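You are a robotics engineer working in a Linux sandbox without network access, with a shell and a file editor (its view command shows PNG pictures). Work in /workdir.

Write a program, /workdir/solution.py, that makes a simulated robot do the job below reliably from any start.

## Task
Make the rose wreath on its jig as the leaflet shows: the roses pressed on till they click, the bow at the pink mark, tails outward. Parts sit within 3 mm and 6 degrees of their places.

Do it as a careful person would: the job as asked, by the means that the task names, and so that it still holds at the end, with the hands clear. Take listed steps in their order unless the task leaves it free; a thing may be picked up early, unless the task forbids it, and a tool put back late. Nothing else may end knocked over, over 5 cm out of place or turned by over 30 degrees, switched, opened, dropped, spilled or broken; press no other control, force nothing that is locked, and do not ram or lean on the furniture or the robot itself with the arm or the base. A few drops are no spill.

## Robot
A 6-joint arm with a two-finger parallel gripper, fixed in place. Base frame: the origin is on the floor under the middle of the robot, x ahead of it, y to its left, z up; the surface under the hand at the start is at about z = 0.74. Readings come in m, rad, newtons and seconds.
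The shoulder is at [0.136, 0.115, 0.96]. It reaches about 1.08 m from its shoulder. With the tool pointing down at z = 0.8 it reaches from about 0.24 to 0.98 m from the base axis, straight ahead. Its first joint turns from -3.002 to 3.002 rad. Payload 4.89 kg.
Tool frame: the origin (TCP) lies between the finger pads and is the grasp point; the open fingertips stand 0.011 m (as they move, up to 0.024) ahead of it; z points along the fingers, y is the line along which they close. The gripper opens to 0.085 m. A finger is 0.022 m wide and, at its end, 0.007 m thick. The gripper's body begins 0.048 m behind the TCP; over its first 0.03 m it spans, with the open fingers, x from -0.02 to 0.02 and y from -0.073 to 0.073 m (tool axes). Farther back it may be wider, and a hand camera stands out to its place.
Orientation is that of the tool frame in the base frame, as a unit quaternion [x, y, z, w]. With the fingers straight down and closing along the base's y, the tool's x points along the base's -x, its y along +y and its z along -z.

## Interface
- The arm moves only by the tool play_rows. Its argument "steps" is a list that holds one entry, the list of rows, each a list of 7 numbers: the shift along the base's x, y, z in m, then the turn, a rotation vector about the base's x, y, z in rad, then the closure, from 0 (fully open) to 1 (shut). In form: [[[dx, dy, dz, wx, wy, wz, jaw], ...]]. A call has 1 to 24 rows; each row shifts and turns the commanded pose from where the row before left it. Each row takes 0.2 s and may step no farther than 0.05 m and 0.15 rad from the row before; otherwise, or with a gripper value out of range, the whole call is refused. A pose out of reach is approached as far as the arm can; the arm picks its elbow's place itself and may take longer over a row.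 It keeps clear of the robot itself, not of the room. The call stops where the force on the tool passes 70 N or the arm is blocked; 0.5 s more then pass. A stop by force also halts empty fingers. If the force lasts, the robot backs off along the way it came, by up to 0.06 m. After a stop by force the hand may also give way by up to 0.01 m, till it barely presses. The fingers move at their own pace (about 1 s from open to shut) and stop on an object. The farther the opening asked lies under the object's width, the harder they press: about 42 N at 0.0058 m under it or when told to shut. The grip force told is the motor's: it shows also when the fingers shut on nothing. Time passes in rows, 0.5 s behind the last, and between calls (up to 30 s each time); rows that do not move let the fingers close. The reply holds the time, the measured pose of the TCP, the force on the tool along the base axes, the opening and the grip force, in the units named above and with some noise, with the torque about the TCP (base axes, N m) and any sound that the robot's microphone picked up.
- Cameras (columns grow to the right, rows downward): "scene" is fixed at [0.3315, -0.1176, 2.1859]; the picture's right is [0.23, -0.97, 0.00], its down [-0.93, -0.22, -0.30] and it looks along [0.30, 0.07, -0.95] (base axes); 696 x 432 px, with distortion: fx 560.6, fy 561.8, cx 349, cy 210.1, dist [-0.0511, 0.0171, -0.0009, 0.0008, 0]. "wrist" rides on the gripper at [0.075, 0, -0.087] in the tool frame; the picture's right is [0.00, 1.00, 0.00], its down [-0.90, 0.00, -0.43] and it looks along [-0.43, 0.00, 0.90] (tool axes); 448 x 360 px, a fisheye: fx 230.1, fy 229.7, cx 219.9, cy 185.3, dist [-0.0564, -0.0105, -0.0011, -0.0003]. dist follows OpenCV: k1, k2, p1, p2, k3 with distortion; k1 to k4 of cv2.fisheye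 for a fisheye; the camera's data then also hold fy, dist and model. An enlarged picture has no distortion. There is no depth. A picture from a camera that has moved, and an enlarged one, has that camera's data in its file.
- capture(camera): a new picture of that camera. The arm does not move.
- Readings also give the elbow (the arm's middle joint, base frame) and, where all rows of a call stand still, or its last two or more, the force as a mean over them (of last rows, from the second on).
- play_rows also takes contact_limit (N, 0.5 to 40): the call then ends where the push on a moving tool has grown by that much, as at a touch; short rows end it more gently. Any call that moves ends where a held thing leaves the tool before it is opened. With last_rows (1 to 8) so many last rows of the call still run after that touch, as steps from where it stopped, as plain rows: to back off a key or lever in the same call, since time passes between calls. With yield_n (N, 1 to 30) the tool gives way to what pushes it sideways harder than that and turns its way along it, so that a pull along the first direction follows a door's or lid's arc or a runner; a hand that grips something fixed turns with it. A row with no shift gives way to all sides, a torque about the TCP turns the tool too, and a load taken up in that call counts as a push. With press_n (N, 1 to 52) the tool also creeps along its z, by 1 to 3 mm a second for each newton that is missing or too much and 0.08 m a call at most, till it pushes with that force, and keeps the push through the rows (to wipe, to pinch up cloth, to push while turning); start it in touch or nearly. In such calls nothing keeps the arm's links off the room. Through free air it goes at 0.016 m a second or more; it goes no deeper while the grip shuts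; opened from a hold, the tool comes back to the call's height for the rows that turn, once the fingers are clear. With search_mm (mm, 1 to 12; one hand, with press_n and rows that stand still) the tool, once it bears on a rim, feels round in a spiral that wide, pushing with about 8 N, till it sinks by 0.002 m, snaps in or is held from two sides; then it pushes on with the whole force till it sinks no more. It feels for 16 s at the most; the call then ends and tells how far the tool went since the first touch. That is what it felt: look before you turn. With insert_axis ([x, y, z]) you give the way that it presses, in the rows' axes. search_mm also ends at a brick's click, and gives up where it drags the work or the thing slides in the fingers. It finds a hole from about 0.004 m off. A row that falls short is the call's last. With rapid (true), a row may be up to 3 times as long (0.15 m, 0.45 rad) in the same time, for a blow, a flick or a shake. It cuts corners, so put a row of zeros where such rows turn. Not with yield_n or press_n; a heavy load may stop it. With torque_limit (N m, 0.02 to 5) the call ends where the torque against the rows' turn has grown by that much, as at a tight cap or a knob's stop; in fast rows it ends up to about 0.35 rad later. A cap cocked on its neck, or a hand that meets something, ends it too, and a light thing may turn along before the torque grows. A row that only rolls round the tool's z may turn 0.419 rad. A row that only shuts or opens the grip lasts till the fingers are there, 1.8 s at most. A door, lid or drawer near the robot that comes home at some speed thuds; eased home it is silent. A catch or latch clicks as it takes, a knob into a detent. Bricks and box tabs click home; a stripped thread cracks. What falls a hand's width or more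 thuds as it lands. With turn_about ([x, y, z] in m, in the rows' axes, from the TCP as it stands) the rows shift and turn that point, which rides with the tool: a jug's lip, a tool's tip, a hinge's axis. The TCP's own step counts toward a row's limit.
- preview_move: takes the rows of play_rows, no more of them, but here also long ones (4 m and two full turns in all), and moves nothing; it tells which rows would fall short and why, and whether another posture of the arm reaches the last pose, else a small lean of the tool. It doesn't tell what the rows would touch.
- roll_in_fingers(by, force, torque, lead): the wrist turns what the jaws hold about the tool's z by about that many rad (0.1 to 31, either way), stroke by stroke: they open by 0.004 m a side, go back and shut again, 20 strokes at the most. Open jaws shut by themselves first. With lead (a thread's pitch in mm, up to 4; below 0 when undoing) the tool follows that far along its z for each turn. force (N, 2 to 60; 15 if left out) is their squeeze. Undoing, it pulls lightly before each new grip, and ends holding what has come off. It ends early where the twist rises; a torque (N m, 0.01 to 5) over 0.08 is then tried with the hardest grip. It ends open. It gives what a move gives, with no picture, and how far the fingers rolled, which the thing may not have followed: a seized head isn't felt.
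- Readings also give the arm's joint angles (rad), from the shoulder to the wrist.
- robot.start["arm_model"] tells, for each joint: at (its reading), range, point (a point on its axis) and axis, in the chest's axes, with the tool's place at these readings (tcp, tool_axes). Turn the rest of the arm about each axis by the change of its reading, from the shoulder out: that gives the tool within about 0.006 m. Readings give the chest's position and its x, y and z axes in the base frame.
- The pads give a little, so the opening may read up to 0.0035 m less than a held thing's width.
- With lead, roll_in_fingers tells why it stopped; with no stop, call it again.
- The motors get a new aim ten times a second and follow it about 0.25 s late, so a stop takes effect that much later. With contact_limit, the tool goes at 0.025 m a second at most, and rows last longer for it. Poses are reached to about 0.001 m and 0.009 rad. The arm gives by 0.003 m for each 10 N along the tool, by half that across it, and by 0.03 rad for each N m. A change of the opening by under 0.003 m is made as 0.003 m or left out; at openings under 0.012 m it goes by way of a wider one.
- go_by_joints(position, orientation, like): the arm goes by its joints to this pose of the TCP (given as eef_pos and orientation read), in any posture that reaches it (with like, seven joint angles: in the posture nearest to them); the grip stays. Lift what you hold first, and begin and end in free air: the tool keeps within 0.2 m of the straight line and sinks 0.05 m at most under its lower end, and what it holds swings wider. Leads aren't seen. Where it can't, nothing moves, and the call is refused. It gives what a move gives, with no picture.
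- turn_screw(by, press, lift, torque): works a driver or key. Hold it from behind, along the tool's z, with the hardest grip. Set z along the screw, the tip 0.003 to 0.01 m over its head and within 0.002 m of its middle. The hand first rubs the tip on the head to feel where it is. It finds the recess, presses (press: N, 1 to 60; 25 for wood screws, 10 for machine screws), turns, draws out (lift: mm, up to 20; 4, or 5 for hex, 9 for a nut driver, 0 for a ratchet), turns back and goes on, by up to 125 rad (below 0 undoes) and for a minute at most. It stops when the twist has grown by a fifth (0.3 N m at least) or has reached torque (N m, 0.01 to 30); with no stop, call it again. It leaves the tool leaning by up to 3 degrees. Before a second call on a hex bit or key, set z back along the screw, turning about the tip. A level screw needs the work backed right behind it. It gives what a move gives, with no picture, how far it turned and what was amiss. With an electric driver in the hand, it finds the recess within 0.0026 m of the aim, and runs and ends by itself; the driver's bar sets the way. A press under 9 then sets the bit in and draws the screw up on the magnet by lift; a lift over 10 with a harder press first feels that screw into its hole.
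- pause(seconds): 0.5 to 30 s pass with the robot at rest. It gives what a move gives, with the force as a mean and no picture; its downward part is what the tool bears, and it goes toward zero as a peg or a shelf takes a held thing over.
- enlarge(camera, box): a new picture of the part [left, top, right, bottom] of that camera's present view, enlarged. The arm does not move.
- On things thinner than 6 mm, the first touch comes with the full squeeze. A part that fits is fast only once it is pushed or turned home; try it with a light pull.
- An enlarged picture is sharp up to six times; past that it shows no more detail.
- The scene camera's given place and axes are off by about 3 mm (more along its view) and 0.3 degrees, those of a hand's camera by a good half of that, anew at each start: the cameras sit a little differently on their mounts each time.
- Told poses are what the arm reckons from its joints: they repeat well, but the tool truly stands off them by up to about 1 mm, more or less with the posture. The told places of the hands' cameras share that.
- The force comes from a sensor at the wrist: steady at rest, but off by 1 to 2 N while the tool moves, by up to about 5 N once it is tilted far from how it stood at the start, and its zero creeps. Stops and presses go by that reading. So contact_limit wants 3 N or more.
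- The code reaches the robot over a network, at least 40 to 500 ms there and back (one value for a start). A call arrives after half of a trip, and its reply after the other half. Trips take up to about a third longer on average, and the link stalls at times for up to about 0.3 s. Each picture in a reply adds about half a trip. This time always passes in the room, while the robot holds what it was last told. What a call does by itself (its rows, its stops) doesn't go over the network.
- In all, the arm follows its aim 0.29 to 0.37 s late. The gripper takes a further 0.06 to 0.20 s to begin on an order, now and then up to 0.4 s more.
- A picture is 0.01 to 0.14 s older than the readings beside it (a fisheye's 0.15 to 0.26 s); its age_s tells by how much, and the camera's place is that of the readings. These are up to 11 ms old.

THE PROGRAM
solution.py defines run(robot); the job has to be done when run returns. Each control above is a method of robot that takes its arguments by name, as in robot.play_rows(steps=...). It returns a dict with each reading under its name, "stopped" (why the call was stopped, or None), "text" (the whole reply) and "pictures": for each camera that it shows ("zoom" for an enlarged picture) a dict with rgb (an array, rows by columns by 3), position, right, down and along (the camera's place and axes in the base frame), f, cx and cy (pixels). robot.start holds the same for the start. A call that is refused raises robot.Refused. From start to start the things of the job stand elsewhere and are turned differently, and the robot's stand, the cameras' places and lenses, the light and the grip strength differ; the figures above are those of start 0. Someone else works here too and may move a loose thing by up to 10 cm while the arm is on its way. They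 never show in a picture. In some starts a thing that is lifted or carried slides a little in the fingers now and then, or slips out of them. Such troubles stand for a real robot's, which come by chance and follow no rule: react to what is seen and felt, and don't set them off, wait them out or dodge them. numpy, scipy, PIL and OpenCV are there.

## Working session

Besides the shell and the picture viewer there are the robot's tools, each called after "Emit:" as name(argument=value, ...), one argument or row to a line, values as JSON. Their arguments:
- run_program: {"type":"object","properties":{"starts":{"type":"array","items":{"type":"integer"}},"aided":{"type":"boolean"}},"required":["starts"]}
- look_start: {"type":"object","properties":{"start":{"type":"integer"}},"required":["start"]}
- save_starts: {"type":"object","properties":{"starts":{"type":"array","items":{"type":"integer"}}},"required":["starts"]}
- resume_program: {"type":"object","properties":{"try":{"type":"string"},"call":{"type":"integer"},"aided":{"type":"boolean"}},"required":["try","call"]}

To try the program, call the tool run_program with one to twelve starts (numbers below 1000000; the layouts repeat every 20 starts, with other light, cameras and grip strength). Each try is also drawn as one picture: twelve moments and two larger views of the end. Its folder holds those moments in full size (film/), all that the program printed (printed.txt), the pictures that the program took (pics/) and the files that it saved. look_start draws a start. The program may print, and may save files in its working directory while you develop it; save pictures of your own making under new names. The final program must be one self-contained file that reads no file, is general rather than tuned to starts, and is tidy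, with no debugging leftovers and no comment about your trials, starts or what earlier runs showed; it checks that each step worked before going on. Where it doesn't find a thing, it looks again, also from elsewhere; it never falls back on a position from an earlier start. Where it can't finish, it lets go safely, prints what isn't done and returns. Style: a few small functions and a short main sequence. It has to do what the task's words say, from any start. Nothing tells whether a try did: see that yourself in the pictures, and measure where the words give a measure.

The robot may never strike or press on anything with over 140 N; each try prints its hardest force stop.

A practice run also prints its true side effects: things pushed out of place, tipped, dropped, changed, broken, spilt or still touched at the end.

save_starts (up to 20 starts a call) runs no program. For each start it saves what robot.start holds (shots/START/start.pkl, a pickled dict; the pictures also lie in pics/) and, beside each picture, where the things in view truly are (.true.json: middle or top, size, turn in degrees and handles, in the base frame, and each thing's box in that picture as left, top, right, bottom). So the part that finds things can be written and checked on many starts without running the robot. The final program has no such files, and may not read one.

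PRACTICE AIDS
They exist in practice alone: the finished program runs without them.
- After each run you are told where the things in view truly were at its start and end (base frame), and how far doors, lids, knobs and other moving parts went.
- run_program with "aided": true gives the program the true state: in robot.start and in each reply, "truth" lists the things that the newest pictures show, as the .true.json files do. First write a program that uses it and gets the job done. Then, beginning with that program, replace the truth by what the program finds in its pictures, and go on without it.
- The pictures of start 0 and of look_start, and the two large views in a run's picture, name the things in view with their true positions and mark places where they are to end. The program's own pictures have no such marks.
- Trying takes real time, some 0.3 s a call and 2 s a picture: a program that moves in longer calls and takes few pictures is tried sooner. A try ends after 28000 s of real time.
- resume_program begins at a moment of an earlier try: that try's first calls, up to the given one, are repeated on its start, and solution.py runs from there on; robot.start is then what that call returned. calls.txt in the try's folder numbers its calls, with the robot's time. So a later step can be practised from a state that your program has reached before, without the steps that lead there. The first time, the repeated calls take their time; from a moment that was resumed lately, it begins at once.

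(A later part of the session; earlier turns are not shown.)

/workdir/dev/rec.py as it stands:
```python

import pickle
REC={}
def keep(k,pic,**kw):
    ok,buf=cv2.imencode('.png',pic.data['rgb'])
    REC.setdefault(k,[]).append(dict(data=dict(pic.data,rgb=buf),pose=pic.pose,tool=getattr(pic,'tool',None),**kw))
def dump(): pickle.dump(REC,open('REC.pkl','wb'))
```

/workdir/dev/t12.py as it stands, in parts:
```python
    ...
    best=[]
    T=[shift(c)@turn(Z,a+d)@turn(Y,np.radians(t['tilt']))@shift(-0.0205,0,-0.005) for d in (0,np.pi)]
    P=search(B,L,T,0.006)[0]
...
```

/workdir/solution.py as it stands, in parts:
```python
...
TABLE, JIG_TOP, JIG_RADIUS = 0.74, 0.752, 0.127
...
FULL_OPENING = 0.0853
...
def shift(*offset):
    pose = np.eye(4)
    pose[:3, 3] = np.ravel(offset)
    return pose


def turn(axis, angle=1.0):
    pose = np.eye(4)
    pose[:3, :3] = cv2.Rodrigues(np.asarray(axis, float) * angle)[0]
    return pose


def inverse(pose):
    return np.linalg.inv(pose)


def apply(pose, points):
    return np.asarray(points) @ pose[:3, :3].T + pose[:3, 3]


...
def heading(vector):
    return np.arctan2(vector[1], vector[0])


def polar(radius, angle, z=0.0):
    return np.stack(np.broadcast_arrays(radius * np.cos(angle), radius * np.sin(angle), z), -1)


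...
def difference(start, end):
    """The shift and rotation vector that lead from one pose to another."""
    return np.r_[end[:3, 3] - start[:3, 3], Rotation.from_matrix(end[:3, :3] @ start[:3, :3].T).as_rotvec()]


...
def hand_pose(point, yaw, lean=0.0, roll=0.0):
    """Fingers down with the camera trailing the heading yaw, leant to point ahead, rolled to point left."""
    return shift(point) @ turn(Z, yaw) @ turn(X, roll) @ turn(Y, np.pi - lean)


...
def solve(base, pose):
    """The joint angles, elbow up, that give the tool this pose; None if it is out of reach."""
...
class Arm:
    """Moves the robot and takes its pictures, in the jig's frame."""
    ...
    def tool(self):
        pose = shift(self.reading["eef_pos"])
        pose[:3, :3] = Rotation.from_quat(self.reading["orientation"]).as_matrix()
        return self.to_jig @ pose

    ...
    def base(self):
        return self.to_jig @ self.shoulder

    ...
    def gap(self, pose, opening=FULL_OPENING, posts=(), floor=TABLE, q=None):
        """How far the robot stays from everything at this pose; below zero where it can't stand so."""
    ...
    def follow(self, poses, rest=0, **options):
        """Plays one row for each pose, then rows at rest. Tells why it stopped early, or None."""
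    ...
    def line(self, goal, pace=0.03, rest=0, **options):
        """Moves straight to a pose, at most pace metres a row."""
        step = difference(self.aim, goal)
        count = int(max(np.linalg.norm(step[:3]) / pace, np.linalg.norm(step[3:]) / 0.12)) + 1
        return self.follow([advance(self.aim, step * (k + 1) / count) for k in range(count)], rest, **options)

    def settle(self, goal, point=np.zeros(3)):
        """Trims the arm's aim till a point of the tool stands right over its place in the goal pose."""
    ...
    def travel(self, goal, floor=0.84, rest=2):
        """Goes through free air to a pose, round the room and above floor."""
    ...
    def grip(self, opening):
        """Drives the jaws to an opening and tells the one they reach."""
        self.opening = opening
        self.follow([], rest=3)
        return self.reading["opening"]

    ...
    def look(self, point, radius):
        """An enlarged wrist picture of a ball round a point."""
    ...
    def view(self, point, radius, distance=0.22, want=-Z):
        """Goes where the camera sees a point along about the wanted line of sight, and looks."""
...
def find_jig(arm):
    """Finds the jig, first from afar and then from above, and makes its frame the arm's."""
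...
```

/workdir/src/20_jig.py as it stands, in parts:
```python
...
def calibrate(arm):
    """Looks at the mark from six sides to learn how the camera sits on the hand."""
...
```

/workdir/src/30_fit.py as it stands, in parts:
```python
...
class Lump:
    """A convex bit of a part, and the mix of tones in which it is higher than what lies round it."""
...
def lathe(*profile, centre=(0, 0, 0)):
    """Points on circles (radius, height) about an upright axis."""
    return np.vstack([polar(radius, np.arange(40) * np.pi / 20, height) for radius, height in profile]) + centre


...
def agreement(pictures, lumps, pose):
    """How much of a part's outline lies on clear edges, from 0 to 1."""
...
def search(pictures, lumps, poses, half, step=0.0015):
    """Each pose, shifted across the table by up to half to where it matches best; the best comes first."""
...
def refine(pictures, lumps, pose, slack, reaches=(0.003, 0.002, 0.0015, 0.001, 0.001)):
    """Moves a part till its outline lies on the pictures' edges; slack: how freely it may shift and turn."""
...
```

View /tmp/a.png

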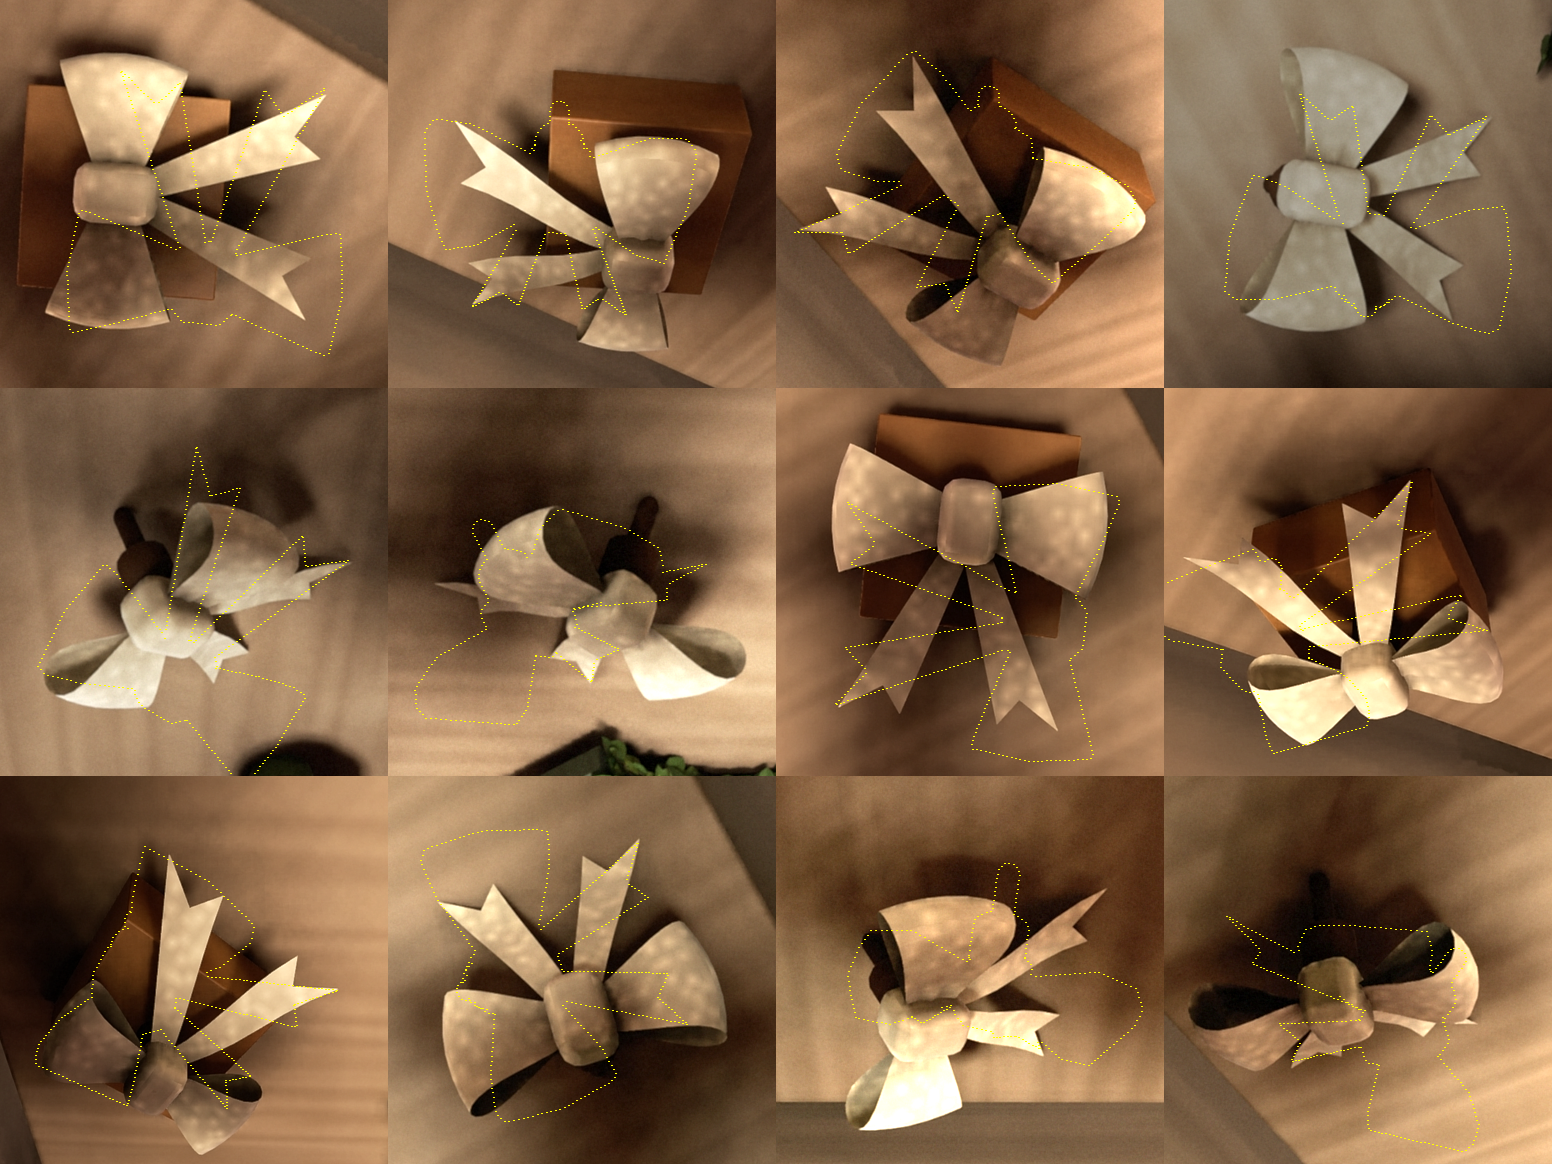

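```bash
cd /workdir && sed -i 's/for d in (0,np.pi)\]/for d in (np.pi\/2,-np.pi\/2)]/; s/^mont(\[draw.*$/x=learn(lambda x:bow(x)+pick(),x,inst,(0.003,0.003,0.002,0.002,0.0015,0.001,0.001)); L=bow(x)+pick()\nfor i in inst: print(i[5],round(np.degrees(np.arccos(i[1][2,2])),1),round(agreement(i[0],L,i[1]),2),np.round(apply(inverse(i[1]),i[3])*1000,1),round(i[1][2,3],4))\n&/' dev/t12.py && time python3 dev/t12.py
```

```text
2 2 8 -92 0.67 [20.1 -1.9  3.4] 0.7707970705114154
4 28 28 -89 0.62 [19.4 -0.2  6.2] 0.7566205240278603
5 2 3 -91 0.61 [18.9  0.1  4.1] 0.7680034938038425
6 28 28 -88 0.64 [19.4 -0.2  5.6] 0.7570598177820959
9 28 30 -88 0.57 [19.6 -0.4  3.6] 0.7597747446367471
10 28 28 -92 0.54 [19.  -0.1  5.7] 0.7567319100499065
15 28 28 -91 0.58 [19.5  0.2  5.2] 0.7575509770835058
17 28 28 -91 0.56 [19.4 -0.1  6.5] 0.7563823445602896
18 28 28 -88 0.61 [20.1 -0.9  5.1] 0.7578208015137772
19 28 28 -91 0.58 [20.4 -0.9  5. ] 0.7581201249032742
[10.8  7.8 11.2 28.6  6.9 13.4 15.8 25.  32.8 37.4 18.7 21.6 13.7 28.6 16.2 27.1 21.   9.4 -0.7  8.4 16.  56.6 30.5 10.1 54.4 12.9  9.9 49.1 19.6] med 0.645
[10.8  7.7 11.5 29.2  6.8 13.7 15.8 25.5 32.7 37.6 20.4 21.5 13.4 28.3 15.  26.9 20.5  9.7 -0.8  8.3 17.7 57.  32.2 10.1 55.5 13.7 10.  48.7 20.2] med 0.408
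[10.9  7.7 11.6 29.3  6.9 13.9 16.  25.6 32.7 37.7 20.9 21.5 13.4 28.1 14.6 27.  20.5  9.9 -0.8  8.3 17.9 57.3 32.9 10.2 56.4 14.  10.1 48.3 20. ] med 0.244
[10.9  7.7 11.6 29.4  6.9 14.  16.  25.7 32.6 37.8 21.  21.5 13.4 28.  14.5 27.  20.5 10.1 -0.7  8.4 17.9 57.3 32.9 10.3 56.7 14.2 10.3 48.2 19.9] med 0.206
[10.9  7.7 11.7 29.4  6.9 14.  16.1 25.7 32.6 37.8 21.1 21.6 13.5 28.  14.5 27.1 20.6 10.1 -0.7  8.4 18.  57.3 32.9 10.3 56.8 14.2 10.3 48.1 19.8] med 0.193
[10.9  7.7 11.8 29.5  6.9 14.1 16.1 25.7 32.6 37.8 21.1 21.6 13.6 28.1 14.5 27.1 20.7 10.  -0.7  8.4 18.1 57.2 32.9 10.3 56.9 14.2 10.3 48.1 19.8] med 0.185
[10.9  7.7 11.8 29.5  6.9 14.  16.1 25.7 32.6 37.8 21.1 21.6 13.6 28.1 14.5 27.2 20.7 10.  -0.7  8.4 18.2 57.2 32.9 10.3 56.9 14.2 10.3 48.1 19.8] med 0.183
2 1.9 0.82 [19.9 -0.4  5.2] 0.7684
4 28.0 0.86 [19.6 -0.   5.6] 0.7573
5 1.7 0.84 [20.  -0.   5.7] 0.7679
6 27.9 0.85 [19.7  0.3  5.2] 0.7577
9 28.3 0.75 [18.7  0.6  4.6] 0.7578
10 28.1 0.77 [19.4 -0.8  4.9] 0.7578
15 28.0 0.8 [19.3 -0.3  5.5] 0.7572
17 28.1 0.74 [19.5 -0.1  5.7] 0.7571
18 28.0 0.86 [20.1 -0.1  5.1] 0.7579
19 27.8 0.85 [19.8 -1.1  5.4] 0.7575
real	0m8.432s
user	0m7.886s
sys	0m0.738s
```

View /tmp/a.png

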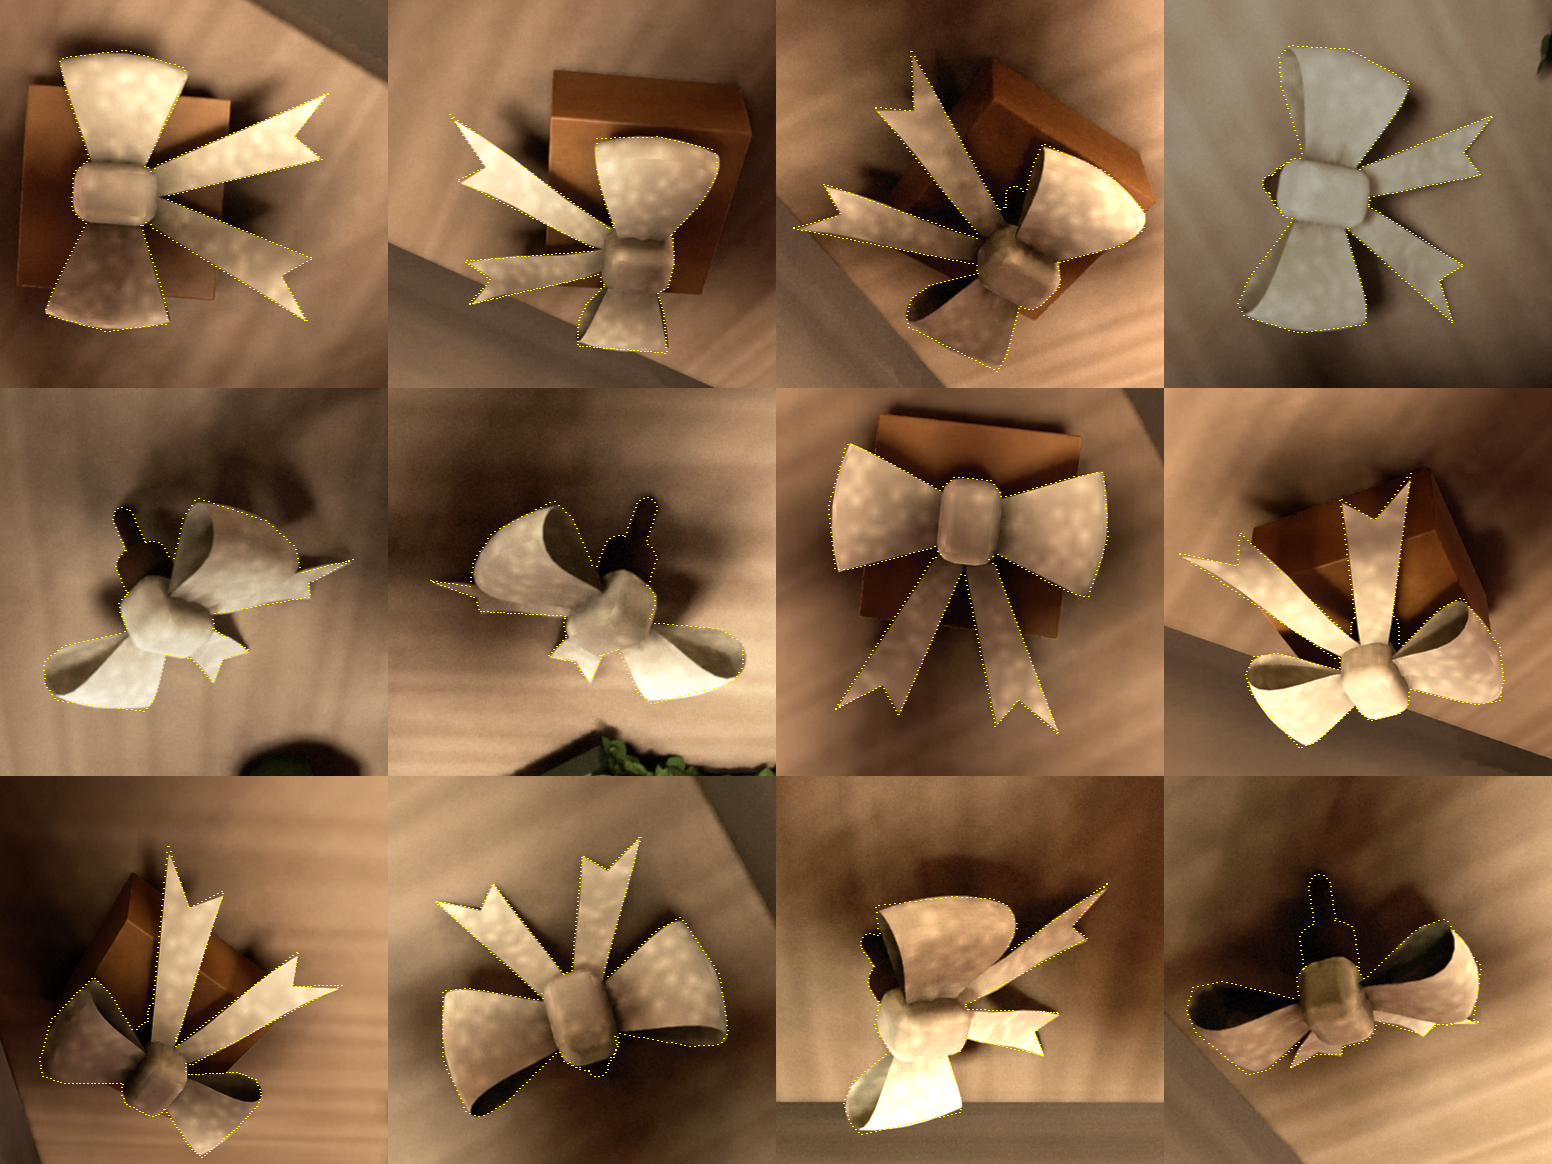

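```bash
cd /workdir
cat > src/40_parts.py <<'E'


# ---------------------------------------------------------------- the parts

RING_RADIUS, ARC_TOP, COLLAR_TOP = 0.088, 0.022, 0.012
TAN, DARK, GREEN = (0.5, 3, 0), (-1, 0, 0), (0, -4, 0)
CRIMSON, RED, BROWN, CREAM = (0, 2, -2), (0, 1, -0.5), (-0.8, 4, 2), (0.7, -7, 0)


def millimetres(*rows):
    return np.array(rows) / 1000


def mirrored(points, axis):
    return points - 2 * np.outer(points @ axis, axis)


def arc_lumps(spread, outer, inner):
    """The three lined holes of an arc; its origin is under the middle one, x points outward."""
    lumps = []
    for angle, radii in ((-spread, (outer, inner)), (0, (0.006, 0.0032)), (spread, (outer, inner))):
        centre = polar(RING_RADIUS, angle, 0.0225) - RING_RADIUS * X
        lumps += [Lump(lathe((radius, 0), centre=centre), tone, True) for radius, tone in zip(radii, (TAN, DARK))]
    return lumps


def collar_lumps():
    """Five leaves round a hub; x points along a leaf."""
    edge = millimetres((11.2, 6, 2.6), (15.3, 10.4, 3.8), (27.3, 12.8, 5.3), (37.9, 7.7, 5.2), (44.3, 0, 4.3))
    leaf = np.vstack([edge, mirrored(edge, Y)])
    return [Lump(apply(turn(Z, k * 2 * np.pi / 5), leaf), GREEN) for k in range(5)] + [
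        Lump(lathe((0.0108, 0), (0.0108, COLLAR_TOP)), GREEN)]


def rose_lumps():
    return [Lump(lathe(*millimetres((7, 0), (15.6, 12), (21.1, 22), (25.9, 30.8), (17.7, 41.9))), CRIMSON)]


def stem_lumps():
    """A pick's stem and shoulder; its origin is where the two meet."""
    return [Lump(lathe(*millimetres((1.7, -19), (3, -17), (3, 0))), BROWN),
            Lump(lathe(*millimetres((7.4, 0), (7.4, 10))), BROWN)]


def berry_lumps():
    head = lathe(*millimetres((14.1, 15.5), (15.7, 21), (15.1, 29), (10.9, 35), (4, 39.9)))
    return stem_lumps() + [Lump(head, RED)]


def bow_lumps():
    """The knot, and on each side a loop and the two points of a tail; x points along the tails."""
    knot = millimetres((10.9, 4.7, 14.8), (7.9, 7.7, 14.8), (7.9, 4.7, 11.8), (10.9, 4.7, 26.5), (7.9, 7.7, 26.5),
                       (7.9, 4.7, 29.5))
    loop = millimetres((6.9, 7, 21.3), (14, 25.7, 13.6), (14, 25.7, 28.1), (16.1, 32.6, 14.5), (16.1, 32.6, 27.2),
                       (16.1, 34.6, 20.7), (0, 37.8, 20.7))
    knot, loop = (np.vstack([half, mirrored(half, X)]) for half in (knot, loop))
    outer = millimetres((10, 8.4, 18.2), (10, 3.9, 18.2), (48.1, 19.8, 11.8), (57.2, 32.9, 10.3))
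    inner = millimetres((10, -0.7, 18.2), (10, 3.9, 18.2), (48.1, 19.8, 11.8), (56.9, 14.2, 10.3))
    sides = [points for side in (loop, outer, inner) for points in (side, mirrored(side, Y))]
    return stem_lumps() + [Lump(points, CREAM) for points in (np.vstack([knot, mirrored(knot, Y)]), *sides)]
E
cat > dev/e4.py <<'E'

LUMPS={'dowelled boxwood arc':arc_lumps(np.pi/8,0.0063,0.0034),'plain boxwood arc':arc_lumps(np.pi/4,0.0072,0.0045),'leaf collar':collar_lumps(),'rose head':rose_lumps(),'berry pick':berry_lumps(),'bow pick':bow_lumps()}
np.set_printoptions(suppress=True,linewidth=200,precision=1)
K=np.array([1000]*3+[57.3]*3)
def say(arm,what):
    r=arm.reading
    print('  %-10s t %.0f tcp'%(what,r['t']),arm.tool[:3,3]*1000,'F',arm.force,'open %.1f grip %.0f'%(r['opening']*1000,r['finger_force']),r['stopped'] or '',r.get('sound') or '')
def truth(arm,name):
    T=arm.robot.capture(camera='scene')['truth']
    return [dict(t,c=apply(arm.to_jig,t['centre']),a=np.radians(t['yaw'])+heading(arm.to_jig[:3,0])) for t in T if t['name']==name]
def locate(arm,name,t):
    L=LUMPS[name]; c=t['c']
    pics=[arm.view(c,0.12 if 'arc' in name else 0.065)]
    sl=[.01,.01,1e-4,1e-4,1e-4,0.2]
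    if 'pick' in name:
        a=heading(c-arm.base[:3,3]); sl=[.01,.01,.01,.1,.1,.1]
        for d in (-0.9,0.9): pics.append(arm.view(c,0.065,want=polar(np.sin(0.6),a+d,-np.cos(0.6))))
    B=shift(*c[:2],TABLE)
    if 'arc' in name: H=[B@turn(Z,t['a']+d)@shift(0.0147,0,0) for d in np.arange(-2,3)*0.035]
    if 'collar' in name: H=[B@turn(Z,d) for d in np.arange(12)*np.pi/30]
    if 'rose' in name: H=[B]; sl[5]=1e-4
    if 'berry' in name: H=[shift(c)@turn(Z,d)@turn(Y,np.radians(t['tilt']))@shift(0,0,-0.009) for d in np.arange(48)*np.pi/24]
    if 'bow' in name: H=[shift(c)@turn(Z,t['a']-np.pi/2)@turn(Y,np.radians(t['tilt']))@shift(-0.0197,0,-0.0053)]
    P=max((refine(pics,L,P,sl) for P in search(pics,L,H,0.009)[:3]),key=lambda P:agreement(pics,L,P))
    print(name,P[:3,3]*1000,'agree %.2f'%agreement(pics,L,P))
    return P
def inhand(arm,name,held,tag):
    L=LUMPS[name]; P=arm.tool@held
    p=arm.look(apply(P,[0,0,0.015]),0.085 if 'arc' in name else 0.05)
    sl=[.003]*3+[.05]*3
    Q=refine([p],L,P,sl)
    print('  inhand',tag,'%.2f -> %.2f'%(agreement([p],L,P),agreement([p],L,Q)),np.r_[arm.tool[:3,:3].T@difference(P,Q)[:3],arm.tool[:3,:3].T@difference(P,Q)[3:]]*K)
    keep('hand '+name,p,P=P,Q=Q,opening=p.opening,tag=tag)
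    return Q
def job(arm,name,t,targets,grasps,width,lift,press=0):
    P=locate(arm,name,t)
    opts=[]
    for G in grasps:
        g=P@G
        if arm.gap(g,width+0.014,floor=0.735)<0.005: continue
        for T in targets:
            if arm.gap(T@G,width,floor=0.735)>0.01: opts.append((abs(solve(arm.base,g)[5])+abs(solve(arm.base,T@G)[5]),G,T))
    if not opts: print('no grasp'); return
    _,G,T=min(opts,key=lambda o:o[0]); g=P@G
    arm.grip(min(width+0.016,FULL_OPENING))
    arm.travel(shift(0,0,0.05)@g@shift(0,0,-0.03),floor=0.8,rest=0); arm.line(g@shift(0,0,-0.03),rest=2); arm.settle(g@shift(0,0,-0.03))
    arm.line(g,pace=0.003,contact_limit=6,rest=0); say(arm,'down')
    arm.grip(0); arm.follow([],rest=3); say(arm,'shut')
    held=inverse(arm.tool)@P
    if 'pick' in name or True: held[1,3]=0
    inhand(arm,name,held,'table')
    arm.line(shift(0,0,0.025)@arm.aim,pace=0.005); arm.line(shift(0,0,0.08)@arm.aim,rest=2); say(arm,'lifted')
    inhand(arm,name,held,'lifted')
    goal=T@inverse(held)
    arm.travel(shift(0,0,0.1)@goal,floor=0.86); 
    arm.line(shift(0,0,lift+0.012)@goal,rest=2); Q=inhand(arm,name,held,'over')
    arm.line(shift(0,0,lift+0.003)@goal,rest=2); arm.settle(shift(0,0,lift+0.003)@goal,held[:3,3]); say(arm,'over')
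    arm.line(shift(0,0,-0.002)@goal,pace=0.0012,contact_limit=6); say(arm,'in'); print('   left %.1f'%((arm.tool[2,3]-goal[2,3])*1000),arm.reading['text'][-200:].replace('\n',' ') if name=='rose head' else '')
    if press:
        arm.follow([],rest=8,press_n=press); say(arm,'press'); print('   left %.1f'%((arm.tool[2,3]-goal[2,3])*1000),arm.reading['text'].replace('\n',' '))
    elif arm.tool[2,3]-goal[2,3]>0.003:
        arm.follow([],rest=4,press_n=10,search_mm=4,insert_axis=[0,0,-1]); say(arm,'search'); print('   left %.1f'%((arm.tool[2,3]-goal[2,3])*1000),arm.reading['text'].replace('\n',' '))
    arm.aim=arm.tool
    inhand(arm,name,held,'in')
    arm.grip(min(width+0.014,FULL_OPENING)); say(arm,'open')
    arm.line(arm.aim@shift(0,0,-0.04),pace=0.01); arm.line(shift(0,0,0.08)@arm.aim)
    arm.grip(FULL_OPENING)
    p=arm.view(T[:3,3],0.1 if 'arc' in name else 0.06); keep('placed '+name,p,T=T)
    Q=refine([p],LUMPS[name],T,[.003]*3+[.05]*3); print('  placed %.2f'%agreement([p],LUMPS[name],Q),difference(T,Q)*K)
def run(robot):
  try:
    arm=Arm(robot); find_jig(arm); calibrate(arm); REC['to_jig']=arm.to_jig; REC['mount']=arm.mount
    keep('jig',arm.view(np.array([0,0,JIG_TOP]),0.12))
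    def loose(name): return [t for t in truth(arm,name) if np.hypot(*t['c'][:2])>0.13]
    ring=lambda a,z: turn(Z,a)@shift(RING_RADIUS,0,JIG_TOP+z)
    steps=[]
    AG=[hand_pose([0,0,0.026],y) for y in (np.pi/2,-np.pi/2)]
    for a in (np.pi/2,-np.pi/2): steps.append(('dowelled boxwood arc',[ring(a,0)],AG,0.044,0.015,0))
    for a in (0,np.pi): steps.append(('plain boxwood arc',[ring(a,0)],AG,0.044,0.035,0))
    for a in (1,-1,3,-3): steps.append(('leaf collar',[shift(polar(RING_RADIUS,a*np.pi/4,JIG_TOP+ARC_TOP))@turn(Z,-np.pi/2+k*2*np.pi/5) for k in range(5)],[hand_pose([0,0,0.030],k*np.pi/5) for k in range(10)],0.021,0.024,0))
    for a in (1,-1,3,-3): steps.append(('rose head',[shift(polar(RING_RADIUS,a*np.pi/4,JIG_TOP+ARC_TOP+COLLAR_TOP))@turn(Z,k*np.pi/6) for k in range(12)],[hand_pose([0,0,0.036],k*np.pi/6) for k in range(12)],0.05,0.012,30))
    for a in (1,-1): steps.append(('berry pick',[ring(a*np.pi/2,ARC_TOP)],[shift(0,0,0.026)@hand_pose([0,0,0],np.pi,-np.pi/4)@turn(Z,0)@shift(0,0,-0.015)],0.031,0.02,0))
    steps[-1][2][:]=steps[-2][2][:]=[shift(0,0,0.026)@turn(Z,np.pi)@hand_pose([0,0,0],0,np.pi/4)@shift(0,0,-0.015)]
    for k in (-1,-2): steps[k][1][:]=[steps[k][1][0]@turn(Z,np.pi)]; steps[k][2][:]=[shift(0,0,0.026)@hand_pose([0,0,0],np.pi,np.pi/4)@turn(Z,0)@shift(0,0,-0.015)]
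    steps=steps[:12]
    steps.append(('bow pick',[ring(np.pi,ARC_TOP)],[hand_pose([0,0,0.043],y) for y in (np.pi/2,-np.pi/2)],0.022,0.02,0))
    for name,targets,grasps,width,lift,press in steps:
        try:
            arm.travel(hand_pose([-0.15,0,1.1],0)); ts=loose(name)
            if not ts: print('none',name); continue
            job(arm,name,min(ts,key=lambda t:np.linalg.norm(t['c']-arm.base[:3,3])),targets,grasps,width,lift,press)
        except Trouble as e: print(name,e)
    keep('end',arm.view(np.array([0,0,0.79]),0.15,0.3))
  finally: dump()
E
cat src/[1-4]*.py dev/rec.py dev/e4.py > solution.py && python3 -c "import solution"
```

```text
(no output)
```

Emit:
run_program(
  starts=[0],
  aided=true,
)

```text
start 0: the program ran to its end; ended at 553 s after 342 calls; force stops 0; side effects: none; picture: runs/008_start0/film.png
truly, at the start (base frame, m): dowelled boxwood arc middle [0.647, 0.173, 0.763], turned 1.0 degrees; plain boxwood arc middle [0.766, 0.19, 0.751], turned 3.0 degrees; dowelled boxwood arc middle [0.493, -0.221, 0.763], turned 11.0 degrees; plain boxwood arc middle [0.68, -0.325, 0.751], turned 9.0 degrees; leaf collar middle [0.865, 0.146, 0.746], turned -97.0 degrees; leaf collar middle [0.998, 0.259, 0.746], turned 0.0 degrees; leaf collar middle [0.816, -0.312, 0.746], turned -3.0 degrees; leaf collar middle [0.919, -0.364, 0.746], turned -5.0 degrees; berry pick middle [0.939, 0.208, 0.752], turned -154.0 degrees; berry pick middle [0.749, 0.371, 0.756], turned -83.0 degrees; bow pick middle [0.805, -0.496, 0.773], turned -72.0 degrees; rose head middle [0.515, 0.15, 0.761], turned 41.0 degrees; rose head middle [0.556, 0.345, 0.761], turned -165.0 degrees; rose head middle [0.531, -0.378, 0.761], turned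 -32.0 degrees; rose head middle [0.917, -0.471, 0.761], turned 33.0 degrees
truly, at the end (base frame, m): dowelled boxwood arc middle [0.76, -0.124, 0.775], turned -90.0 degrees; plain boxwood arc middle [0.686, -0.05, 0.763], turned 180.0 degrees; dowelled boxwood arc middle [0.76, 0.023, 0.775], turned 90.0 degrees; plain boxwood arc middle [0.833, -0.05, 0.763], turned 0.0 degrees; leaf collar middle [0.822, -0.117, 0.78], turned -90.0 degrees; leaf collar middle [0.998, 0.259, 0.746], turned 0.0 degrees; leaf collar middle [0.825, 0.015, 0.78], turned 53.0 degrees; leaf collar middle [0.919, -0.364, 0.746], turned -5.0 degrees; berry pick middle [0.939, 0.208, 0.752], turned -154.0 degrees; berry pick middle [0.749, 0.371, 0.756], turned -83.0 degrees; bow pick middle [0.651, -0.05, 0.779], turned -90.0 degrees; rose head middle [0.822, 0.012, 0.807], turned 41.0 degrees; rose head middle [0.698, 0.012, 0.807], turned 165.0 degrees; rose head middle [0.822, -0.113, 0.807], turned -3.0 degrees; rose head middle [0.917, -0.471, 0.761], turned 33.0 degrees; leaflet middle [1.03, -0.056, 0.873], turned -91.0 degrees
.8  776.9] F [-1.   0.9  0.5] open 49.6 grip 40  
  inhand table 0.67 -> 0.80 [ 0.6 -0.4  1.3 -0.2  0.6  0.1]
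  lifted     t 460 tcp [-203.2  393.8  881.4] F [-0.3  0.3  0. ] open 49.6 grip 40  
  inhand lifted 0.65 -> 0.78 [ 0.3 -0.5  1.6  0.4  0.6  0. ]
  inhand over 0.82 -> 0.84 [ 0.4 -0.6  1.1  0.4  0.7  0.1]
  over       t 468 tcp [-61.8  62.6 837.9] F [-0.3  0.5  0.3] open 49.6 grip 40  
  in         t 472 tcp [-61.2  62.1 824.3] F [-0.2  0.2  1.4] open 49.6 grip 40 stopped in row 15: the force on the tool changed by as much as was asked; the commanded pose now lies on the row's line, as far along as the tool got 
   left 1.4 [1.0, 0.0, 0.0], [0.0, 1.0, 0.0], [0.0, 0.0, 1.0]] stopped in row 15: the force on the tool changed by as much as was asked; the commanded pose now lies on the row's line, as far along as the tool got
  press      t 475 tcp [-60.8  62.1 822.7] F [-7.2  1.5 29.7] open 49.6 grip 41  
   left -0.2 t: 474.6 eef_pos: [0.6979, 0.012, 0.8227] orientation: [-0.002, 1.0, -0.003, 0.001] wrist_force: [-7.2, 1.5, 29.7] mean force: [-6.26, 1.41, 24.87] moment: [-0.04, 0.08, 0.08] opening: 0.0496 finger_force: 41.0 joint angles: [-0.19, 0.562, 0.0, 1.717, 2.281, 1.576, -0.194] elbow: [0.2839, -0.036, 1.3192] joints allow a turn about the tool's z of: [3.142, -2.793] chest position: [-0.0007, -0.0002, 0.9601] chest axes: [[1.0, 0.0, 0.0008], [0.0, 1.0, 0.0], [-0.0008, 0.0, 1.0]] heard: snap
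  inhand in 0.74 -> 0.86 [ 0.8 -0.5  0.8  0.2  0.5  0. ]
  open       t 477 tcp [-60.2  62.3 822.9] F [-0.2  0.4  0. ] open 63.5 grip 0  
  placed 0.95 [ 1.1 -0.4  2.5  0.2  0.4 -0. ]
rose head [ 160.3 -420.   740. ] agree 0.88
no grasp
bow pick [  67.1 -439.6  767.4] agree 0.81
  down       t 522 tcp [  65.7 -440.6  810.7] F [-0.3  0.3  0.9] open 38.1 grip 0  
  shut       t 525 tcp [  65.7 -440.6  810.7] F [-0.4  0.2  0.8] open 22.0 grip 42  
  inhand table 0.65 -> 0.64 [ 1.  -0.3 -0.9  0.5  0.9  0.3]
  lifted     t 528 tcp [  65.3 -440.6  915.6] F [-0.2  0.3  0.1] open 22.0 grip 41  
  inhand lifted 0.74 -> 0.73 [ 1.  -0.5 -1.6  0.1 -0.4  0.8]
  inhand over 0.48 -> 0.52 [ 0.2 -0.2 -1.2 -0.2  0.6  0.9]
  over       t 536 tcp [-88.   -0.7 840.7] F [-0.5  0.3  0.1] open 22.0 grip 42  
  in         t 541 tcp [-87.7  -0.8 816.6] F [-0.4  0.6  2.7] open 22.0 grip 42  
   left -0.7 
  inhand in 0.39 -> 0.55 [ 0.4 -0.5 -1.9 -3.2  0.7  1.1]
  open       t 543 tcp [-87.8  -0.7 815.7] F [0.3 0.6 1.1] open 35.7 grip 0  
  placed 0.68 [-0.1 -0.3 -0.4  0.1 -3.  -0.5]
```

```bash
cd /workdir && cut -c1-150 runs/008_start0/printed.txt | sed 's/stopped in row.*/STOP/' | head -170
```

```text
dowelled boxwood arc [-250.4 -169.   740. ] agree 0.99
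  down       t 39 tcp [-250.6 -168.2  765.5] F [ 0.   0.  -0.1] open 60.5 grip 0  
  shut       t 42 tcp [-250.5 -168.7  765.7] F [-0.3 -0.1  0.1] open 39.1 grip 42  
  inhand table 0.97 -> 0.97 [ 1.4 -0.4 -0.5  0.4  0.4  0.2]
  lifted     t 46 tcp [-250.6 -168.4  871.4] F [ 0.3  0.1 -0.8] open 39.1 grip 42  
  inhand lifted 0.97 -> 0.97 [ 1.3 -0.3 -0.3  0.4  0.4  0.2]
  inhand over 0.94 -> 0.97 [ 1.2 -0.4 -0.1  0.4 -0.   0.2]
  over       t 58 tcp [ -0.9  88.  795.5] F [-0.2 -0.  -0.6] open 39.1 grip 42  
  in         t 62 tcp [  0.4  88.3 777.9] F [0.8 0.6 0.2] open 39.1 grip 42 STOP
   left 0.2 
  inhand in 0.94 -> 0.97 [ 1.1 -0.3 -0.   0.4  0.1  0.1]
  open       t 64 tcp [ -0.9  88.  777.8] F [0.1 0.3 0.2] open 58.3 grip 0  
  placed 0.97 [ 0.3 -0.2 -0.1  0.   0.3 -0.1]
dowelled boxwood arc [-97.3 222.5 740. ] agree 1.00
  down       t 89 tcp [-97.3 222.2 766.7] F [-0.   0.1 -0.1] open 60.5 grip 0  
  shut       t 92 tcp [-97.3 222.2 766.8] F [0.1 0.1 0.1] open 39.1 grip 42  
  inhand table 0.98 -> 0.98 [ 0.5 -0.   0.1 -0.4  0.1 -0.2]
  lifted     t 96 tcp [-97.2 222.4 871.6] F [-0.1 -0.  -0.7] open 39.1 grip 41  
  inhand lifted 0.97 -> 0.97 [ 0.7  0.1  0.1 -0.3  0.  -0.1]
  inhand over 0.97 -> 0.98 [ 1.3 -0.3 -0.3 -0.1  0.4 -0.2]
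  over       t 103 tcp [ -0.2 -88.1 797.6] F [ 0.2 -0.2 -0.2] open 39.1 grip 42  
  in         t 107 tcp [  0.5 -88.2 778.7] F [2.9 1.5 1.9] open 39.1 grip 42  
   left -0.1 
  inhand in 0.98 -> 0.98 [ 1.1 -0.4 -0.5 -0.2  0.5 -0.2]
  open       t 109 tcp [ -0.4 -88.7 777.1] F [0.5 0.5 0.5] open 58.3 grip 0  
  placed 0.97 [ 0.9 -0.6  0.3  0.2  0.3  0.1]
plain boxwood arc [ -63.1 -273.6  740. ] agree 0.99
  down       t 136 tcp [ -62.5 -274.   766.5] F [ 0.5  0.5 -0.2] open 60.5 grip 0  
  shut       t 139 tcp [ -62.5 -274.   766.8] F [ 0.7  0.3 -0.3] open 39.1 grip 41  
  inhand table 0.92 -> 0.95 [ 0.7 -0.6  0.6  0.9 -0.   0.2]
  lifted     t 143 tcp [ -62.5 -273.7  871.8] F [-0.   0.2 -0.2] open 39.1 grip 41  
  inhand lifted 0.84 -> 0.90 [ 0.7 -0.6  0.8  0.8  0.   0.2]
  inhand over 0.87 -> 0.92 [ 0.6 -0.4  0.7  0.5 -0.3  0.1]
  over       t 153 tcp [ 88.1  -0.  817.1] F [-0.3 -0.  -0.4] open 39.1 grip 41  
  in         t 162 tcp [ 88.4  -0.5 778.6] F [0.5 0.5 0.4] open 39.1 grip 41 STOP
   left -0.2 
  inhand in 0.69 -> 0.71 [ 0.3 -0.4  0.7  0.2 -0.5 -0.1]
  open       t 164 tcp [ 88.4  -0.5 778.6] F [0.2 0.4 0.3] open 58.3 grip 0  
  placed 0.79 [-0.   0.5  0.   0.2  0.3  0. ]
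plain boxwood arc [ 21.  240.8 740. ] agree 1.00
  down       t 189 tcp [ 21.4 240.6 765.8] F [0.4 0.2 0.3] open 60.5 grip 0  
  shut       t 192 tcp [ 21.4 240.6 765.9] F [ 0.4 -0.5  0.4] open 39.1 grip 42  
  inhand table 0.93 -> 0.93 [ 0.1  0.6  0.4 -1.2  0.2 -0.2]
  lifted     t 196 tcp [ 21.3 240.6 871.1] F [ 0.3  0.2 -0.6] open 39.1 grip 42  
  inhand lifted 0.88 -> 0.87 [ 0.1  0.4  0.4 -1.3  0.2 -0.1]
  inhand over 0.91 -> 0.90 [-0.   0.2  0.2 -1.1  0.4 -0.1]
  over       t 211 tcp [-87.8  -0.4 815.8] F [-0.1  0.1 -0.5] open 39.1 grip 42  
  in         t 219 tcp [-87.3  -0.5 777.8] F [ 0.2 -0.3  0.3] open 39.1 grip 42 STOP
   left -0.1 
  inhand in 0.70 -> 0.69 [-0.5  0.   0.6 -0.8 -0.6 -0.1]
  open       t 221 tcp [-87.3  -0.5 777.8] F [ 0.1 -0.3  0. ] open 58.3 grip 0  
  placed 0.82 [ 0.6 -1.  -0.1 -0.  -0.1 -0.2]
leaf collar [  54.2 -261.1  740. ] agree 0.96
  down       t 246 tcp [  54.  -261.2  770. ] F [-0.2 -0.   0.9] open 36.9 grip 0  
  shut       t 249 tcp [  53.8 -261.1  770.9] F [ 0.1 -0.1  2.8] open 20.8 grip 42  
  inhand table 0.73 -> 0.88 [-0.7 -0.2 -0.9  0.2  0.   1. ]
  lifted     t 253 tcp [  53.6 -261.   875.5] F [0.2 0.2 0. ] open 20.8 grip 41  
  inhand lifted 0.71 -> 0.88 [-1.  -0.6 -0.6  0.3  0.4  1.1]
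  inhand over 0.34 -> 0.33 [-0.6 -0.1 -0.2 -0.7  0.1  0.7]
  over       t 262 tcp [ 61.6  62.2 831.5] F [0.2 0.  0.6] open 20.8 grip 41  
  in         t 268 tcp [ 62.2  62.1 804.6] F [-1.3  0.1  6.4] open 20.8 grip 42  
   left -0.3 
  inhand in 0.40 -> 0.41 [-0.4 -0.3 -0.9 -0.3 -0.   0.8]
  open       t 271 tcp [ 62.2  62.1 804.6] F [ 0.1 -0.3  0.5] open 34.4 grip 0  
  placed 0.41 [ 0.2 -0.8  0.1 -0.4  0.2 -0.4]
leaf collar [106.4 200.1 740. ] agree 0.96
  down       t 294 tcp [106.5 199.9 770.3] F [-0.3  0.2  0.5] open 36.3 grip 0  
  shut       t 297 tcp [106.5 199.9 770.6] F [-0.3 -0.3  1.4] open 20.5 grip 42  
  inhand table 0.89 -> 0.89 [-0.2 -0.2 -0.9 -0.   0.1 -0.8]
  lifted     t 301 tcp [106.4 199.7 875.9] F [-0.1 -0.3  0. ] open 20.5 grip 42  
  inhand lifted 0.88 -> 0.91 [-0.7 -0.2 -0.2  0.1  0.1 -0.8]
  inhand over 0.58 -> 0.60 [ 0.4 -0.3 -0.8  0.4 -0.2 -1.2]
  over       t 307 tcp [ 62.3 -61.7 832.5] F [ 0.2 -0.1  0.3] open 20.5 grip 42  
  in         t 313 tcp [ 63.  -62.  804.7] F [-0.7 -0.1  4.9] open 20.5 grip 42  
   left 0.1 
  inhand in 0.59 -> 0.57 [-0.1 -0.1 -0.8 -0.4  0.1 -0.8]
  open       t 316 tcp [ 62.9 -61.9 804.7] F [-0.2 -0.4  0.5] open 35.3 grip 0  
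  placed 0.36 [ 0.1  0.4 -0.7 -0.6 -0.3  0.2]
leaf collar [ 157.5 -313.3  740. ] agree 0.98
no grasp
leaf collar [ 157.6 -313.3  740. ] agree 0.97
no grasp
rose head [-245.1  199.   740. ] agree 0.95
  down       t 356 tcp [-244.9  198.5  776. ] F [-0.4  0.2  0.4] open 66.3 grip 0  
  shut       t 359 tcp [-244.9  198.6  776.2] F [-0.2  0.5  0.5] open 49.6 grip 40  
  inhand table 0.64 -> 0.73 [ 0.9 -0.6  0.6  0.3  0.8  0.3]
  lifted     t 363 tcp [-245.1  198.8  881.4] F [-0.3  0.2 -0.3] open 49.6 grip 40  
  inhand lifted 0.69 -> 0.79 [ 0.5 -0.9  0.9 -0.   1.3 -0.1]
  inhand over 0.76 -> 0.83 [ 0.4 -0.9  0.8  0.1  1.   0.3]
  over       t 369 tcp [ 62.6  62.2 837.2] F [-0.3  0.2 -0.1] open 49.6 grip 40  
  in         t 373 tcp [ 62.7  62.1 823.5] F [-0.5  0.4  4.4] open 49.6 grip 41  
   left 1.3 w: [0.3641, -0.0432, 1.254] joints allow a turn about the tool's z of: [3.142, -2.793] chest position: [-0.0001, -0.0001, 0.9601] chest ax
  press      t 375 tcp [ 63.7  61.8 822.1] F [-5.4  1.8 31. ] open 49.6 grip 41  
   left -0.1 t: 375.0 eef_pos: [0.8224, 0.0112, 0.8221] orientation: [-0.001, 1.0, 0.002, 0.005] wrist_force: [-5.4, 1.8, 31.0] mean force: [-4.45, 1.
  inhand in 0.70 -> 0.82 [ 0.3 -0.6  1.3  0.2  1.   0.3]
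  open       t 378 tcp [ 64.1  62.  822.4] F [-0.3 -0.   0.2] open 63.5 grip 0  
  placed 0.94 [ 1.5 -0.3  1.9  0.1  0.6 -0. ]
rose head [-226.6 -328.6  740. ] agree 0.96
  down       t 401 tcp [-226.6 -328.9  776.4] F [-0.2  0.4  0. ] open 66.3 grip 0  
  shut       t 404 tcp [-226.7 -328.8  776.7] F [-0.5  0.6  0.1] open 48.7 grip 40  
  inhand table 0.47 -> 0.64 [ 0.5  0.2  1.  -0.5 -0.2 -0.3]
  lifted     t 408 tcp [-226.7 -328.7  881.6] F [-0.6  0.7 -0.6] open 48.7 grip 40  
  inhand lifted 0.68 -> 0.72 [ 0.1 -0.4  1.2  0.2  0.4  0.1]
  inhand over 0.70 -> 0.88 [-0.1 -0.4  1.9  0.   0.   0.1]
  over       t 416 tcp [ 62.8 -62.2 837.9] F [-0.2  0.5  0.2] open 48.7 grip 40  
  in         t 420 tcp [ 63.4 -62.3 824.1] F [1.8 1.1 5.5] open 48.7 grip 40  
   left 1.4 202] elbow: [0.358, -0.0919, 1.2492] joints allow a turn about the tool's z of: [2.793, -3.142] chest position: [-0.0, 0.0, 0.96] chest ax
  press      t 422 tcp [ 64.4 -62.2 821.5] F [-0.8  1.5 28.7] open 48.4 grip 40  
   left -1.2 t: 422.4 eef_pos: [0.8226, -0.1128, 0.8215] orientation: [0.259, 0.966, -0.001, 0.003] wrist_force: [-0.8, 1.5, 28.7] mean force: [-1.32,
  inhand in 0.83 -> 0.84 [-0.2 -0.3  1.2 -0.2  0.1  0.1]
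  open       t 425 tcp [ 64.7 -62.3 821.6] F [0.1 0.2 0.5] open 63.9 grip 0  
  placed 0.95 [ 1.4 -0.2  2.1  0.1  0.6 -0.1]
rose head [-204.3  394.   740. ] agree 0.94
  down       t 453 tcp [-203.4  393.8  776.6] F [-0.8  0.8  0.2] open 66.0 grip 0  
  shut       t 456 tcp [-203.4  393.8  776.9] F [-1.   0.9  0.5] open 49.6 grip 40  
  inhand table 0.67 -> 0.80 [ 0.6 -0.4  1.3 -0.2  0.6  0.1]
  lifted     t 460 tcp [-203.2  393.8  881.4] F [-0.3  0.3  0. ] open 49.6 grip 40  
  inhand lifted 0.65 -> 0.78 [ 0.3 -0.5  1.6  0.4  0.6  0. ]
  inhand over 0.82 -> 0.84 [ 0.4 -0.6  1.1  0.4  0.7  0.1]
  over       t 468 tcp [-61.8  62.6 837.9] F [-0.3  0.5  0.3] open 49.6 grip 40  
  in         t 472 tcp [-61.2  62.1 824.3] F [-0.2  0.2  1.4] open 49.6 grip 40 STOP
   left 1.4 [1.0, 0.0, 0.0], [0.0, 1.0, 0.0], [0.0, 0.0, 1.0]] STOP
  press      t 475 tcp [-60.8  62.1 822.7] F [-7.2  1.5 29.7] open 49.6 grip 41  
   left -0.2 t: 474.6 eef_pos: [0.6979, 0.012, 0.8227] orientation: [-0.002, 1.0, -0.003, 0.001] wrist_force: [-7.2, 1.5, 29.7] mean force: [-6.26, 1.
  inhand in 0.74 -> 0.86 [ 0.8 -0.5  0.8  0.2  0.5  0. ]
  open       t 477 tcp [-60.2  62.3 822.9] F [-0.2  0.4  0. ] open 63.5 grip 0  
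  placed 0.95 [ 1.1 -0.4  2.5  0.2  0.4 -0. ]
rose head [ 160.3 -420.   740. ] agree 0.88
no grasp
bow pick [  67.1 -439.6  767.4] agree 0.81
  down       t 522 tcp [  65.7 -440.6  810.7] F [-0.3  0.3  0.9] open 38.1 grip 0  
  shut       t 525 tcp [  65.7 -440.6  810.7] F [-0.4  0.2  0.8] open 22.0 grip 42  
  inhand table 0.65 -> 0.64 [ 1.  -0.3 -0.9  0.5  0.9  0.3]
  lifted     t 528 tcp [  65.3 -440.6  915.6] F [-0.2  0.3  0.1] open 22.0 grip 41  
  inhand lifted 0.74 -> 0.73 [ 1.  -0.5 -1.6  0.1 -0.4  0.8]
  inhand over 0.48 -> 0.52 [ 0.2 -0.2 -1.2 -0.2  0.6  0.9]
  over       t 536 tcp [-88.   -0.7 840.7] F [-0.5  0.3  0.1] open 22.0 grip 42  
  in         t 541 tcp [-87.7  -0.8 816.6] F [-0.4  0.6  2.7] open 22.0 grip 42  
   left -0.7 
  inhand in 0.39 -> 0.55 [ 0.4 -0.5 -1.9 -3.2  0.7  1.1]
  open       t 543 tcp [-87.8  -0.7 815.7] F [0.3 0.6 1.1] open 35.7 grip 0  
  placed 0.68 [-0.1 -0.3 -0.4  0.1 -3.  -0.5]
```

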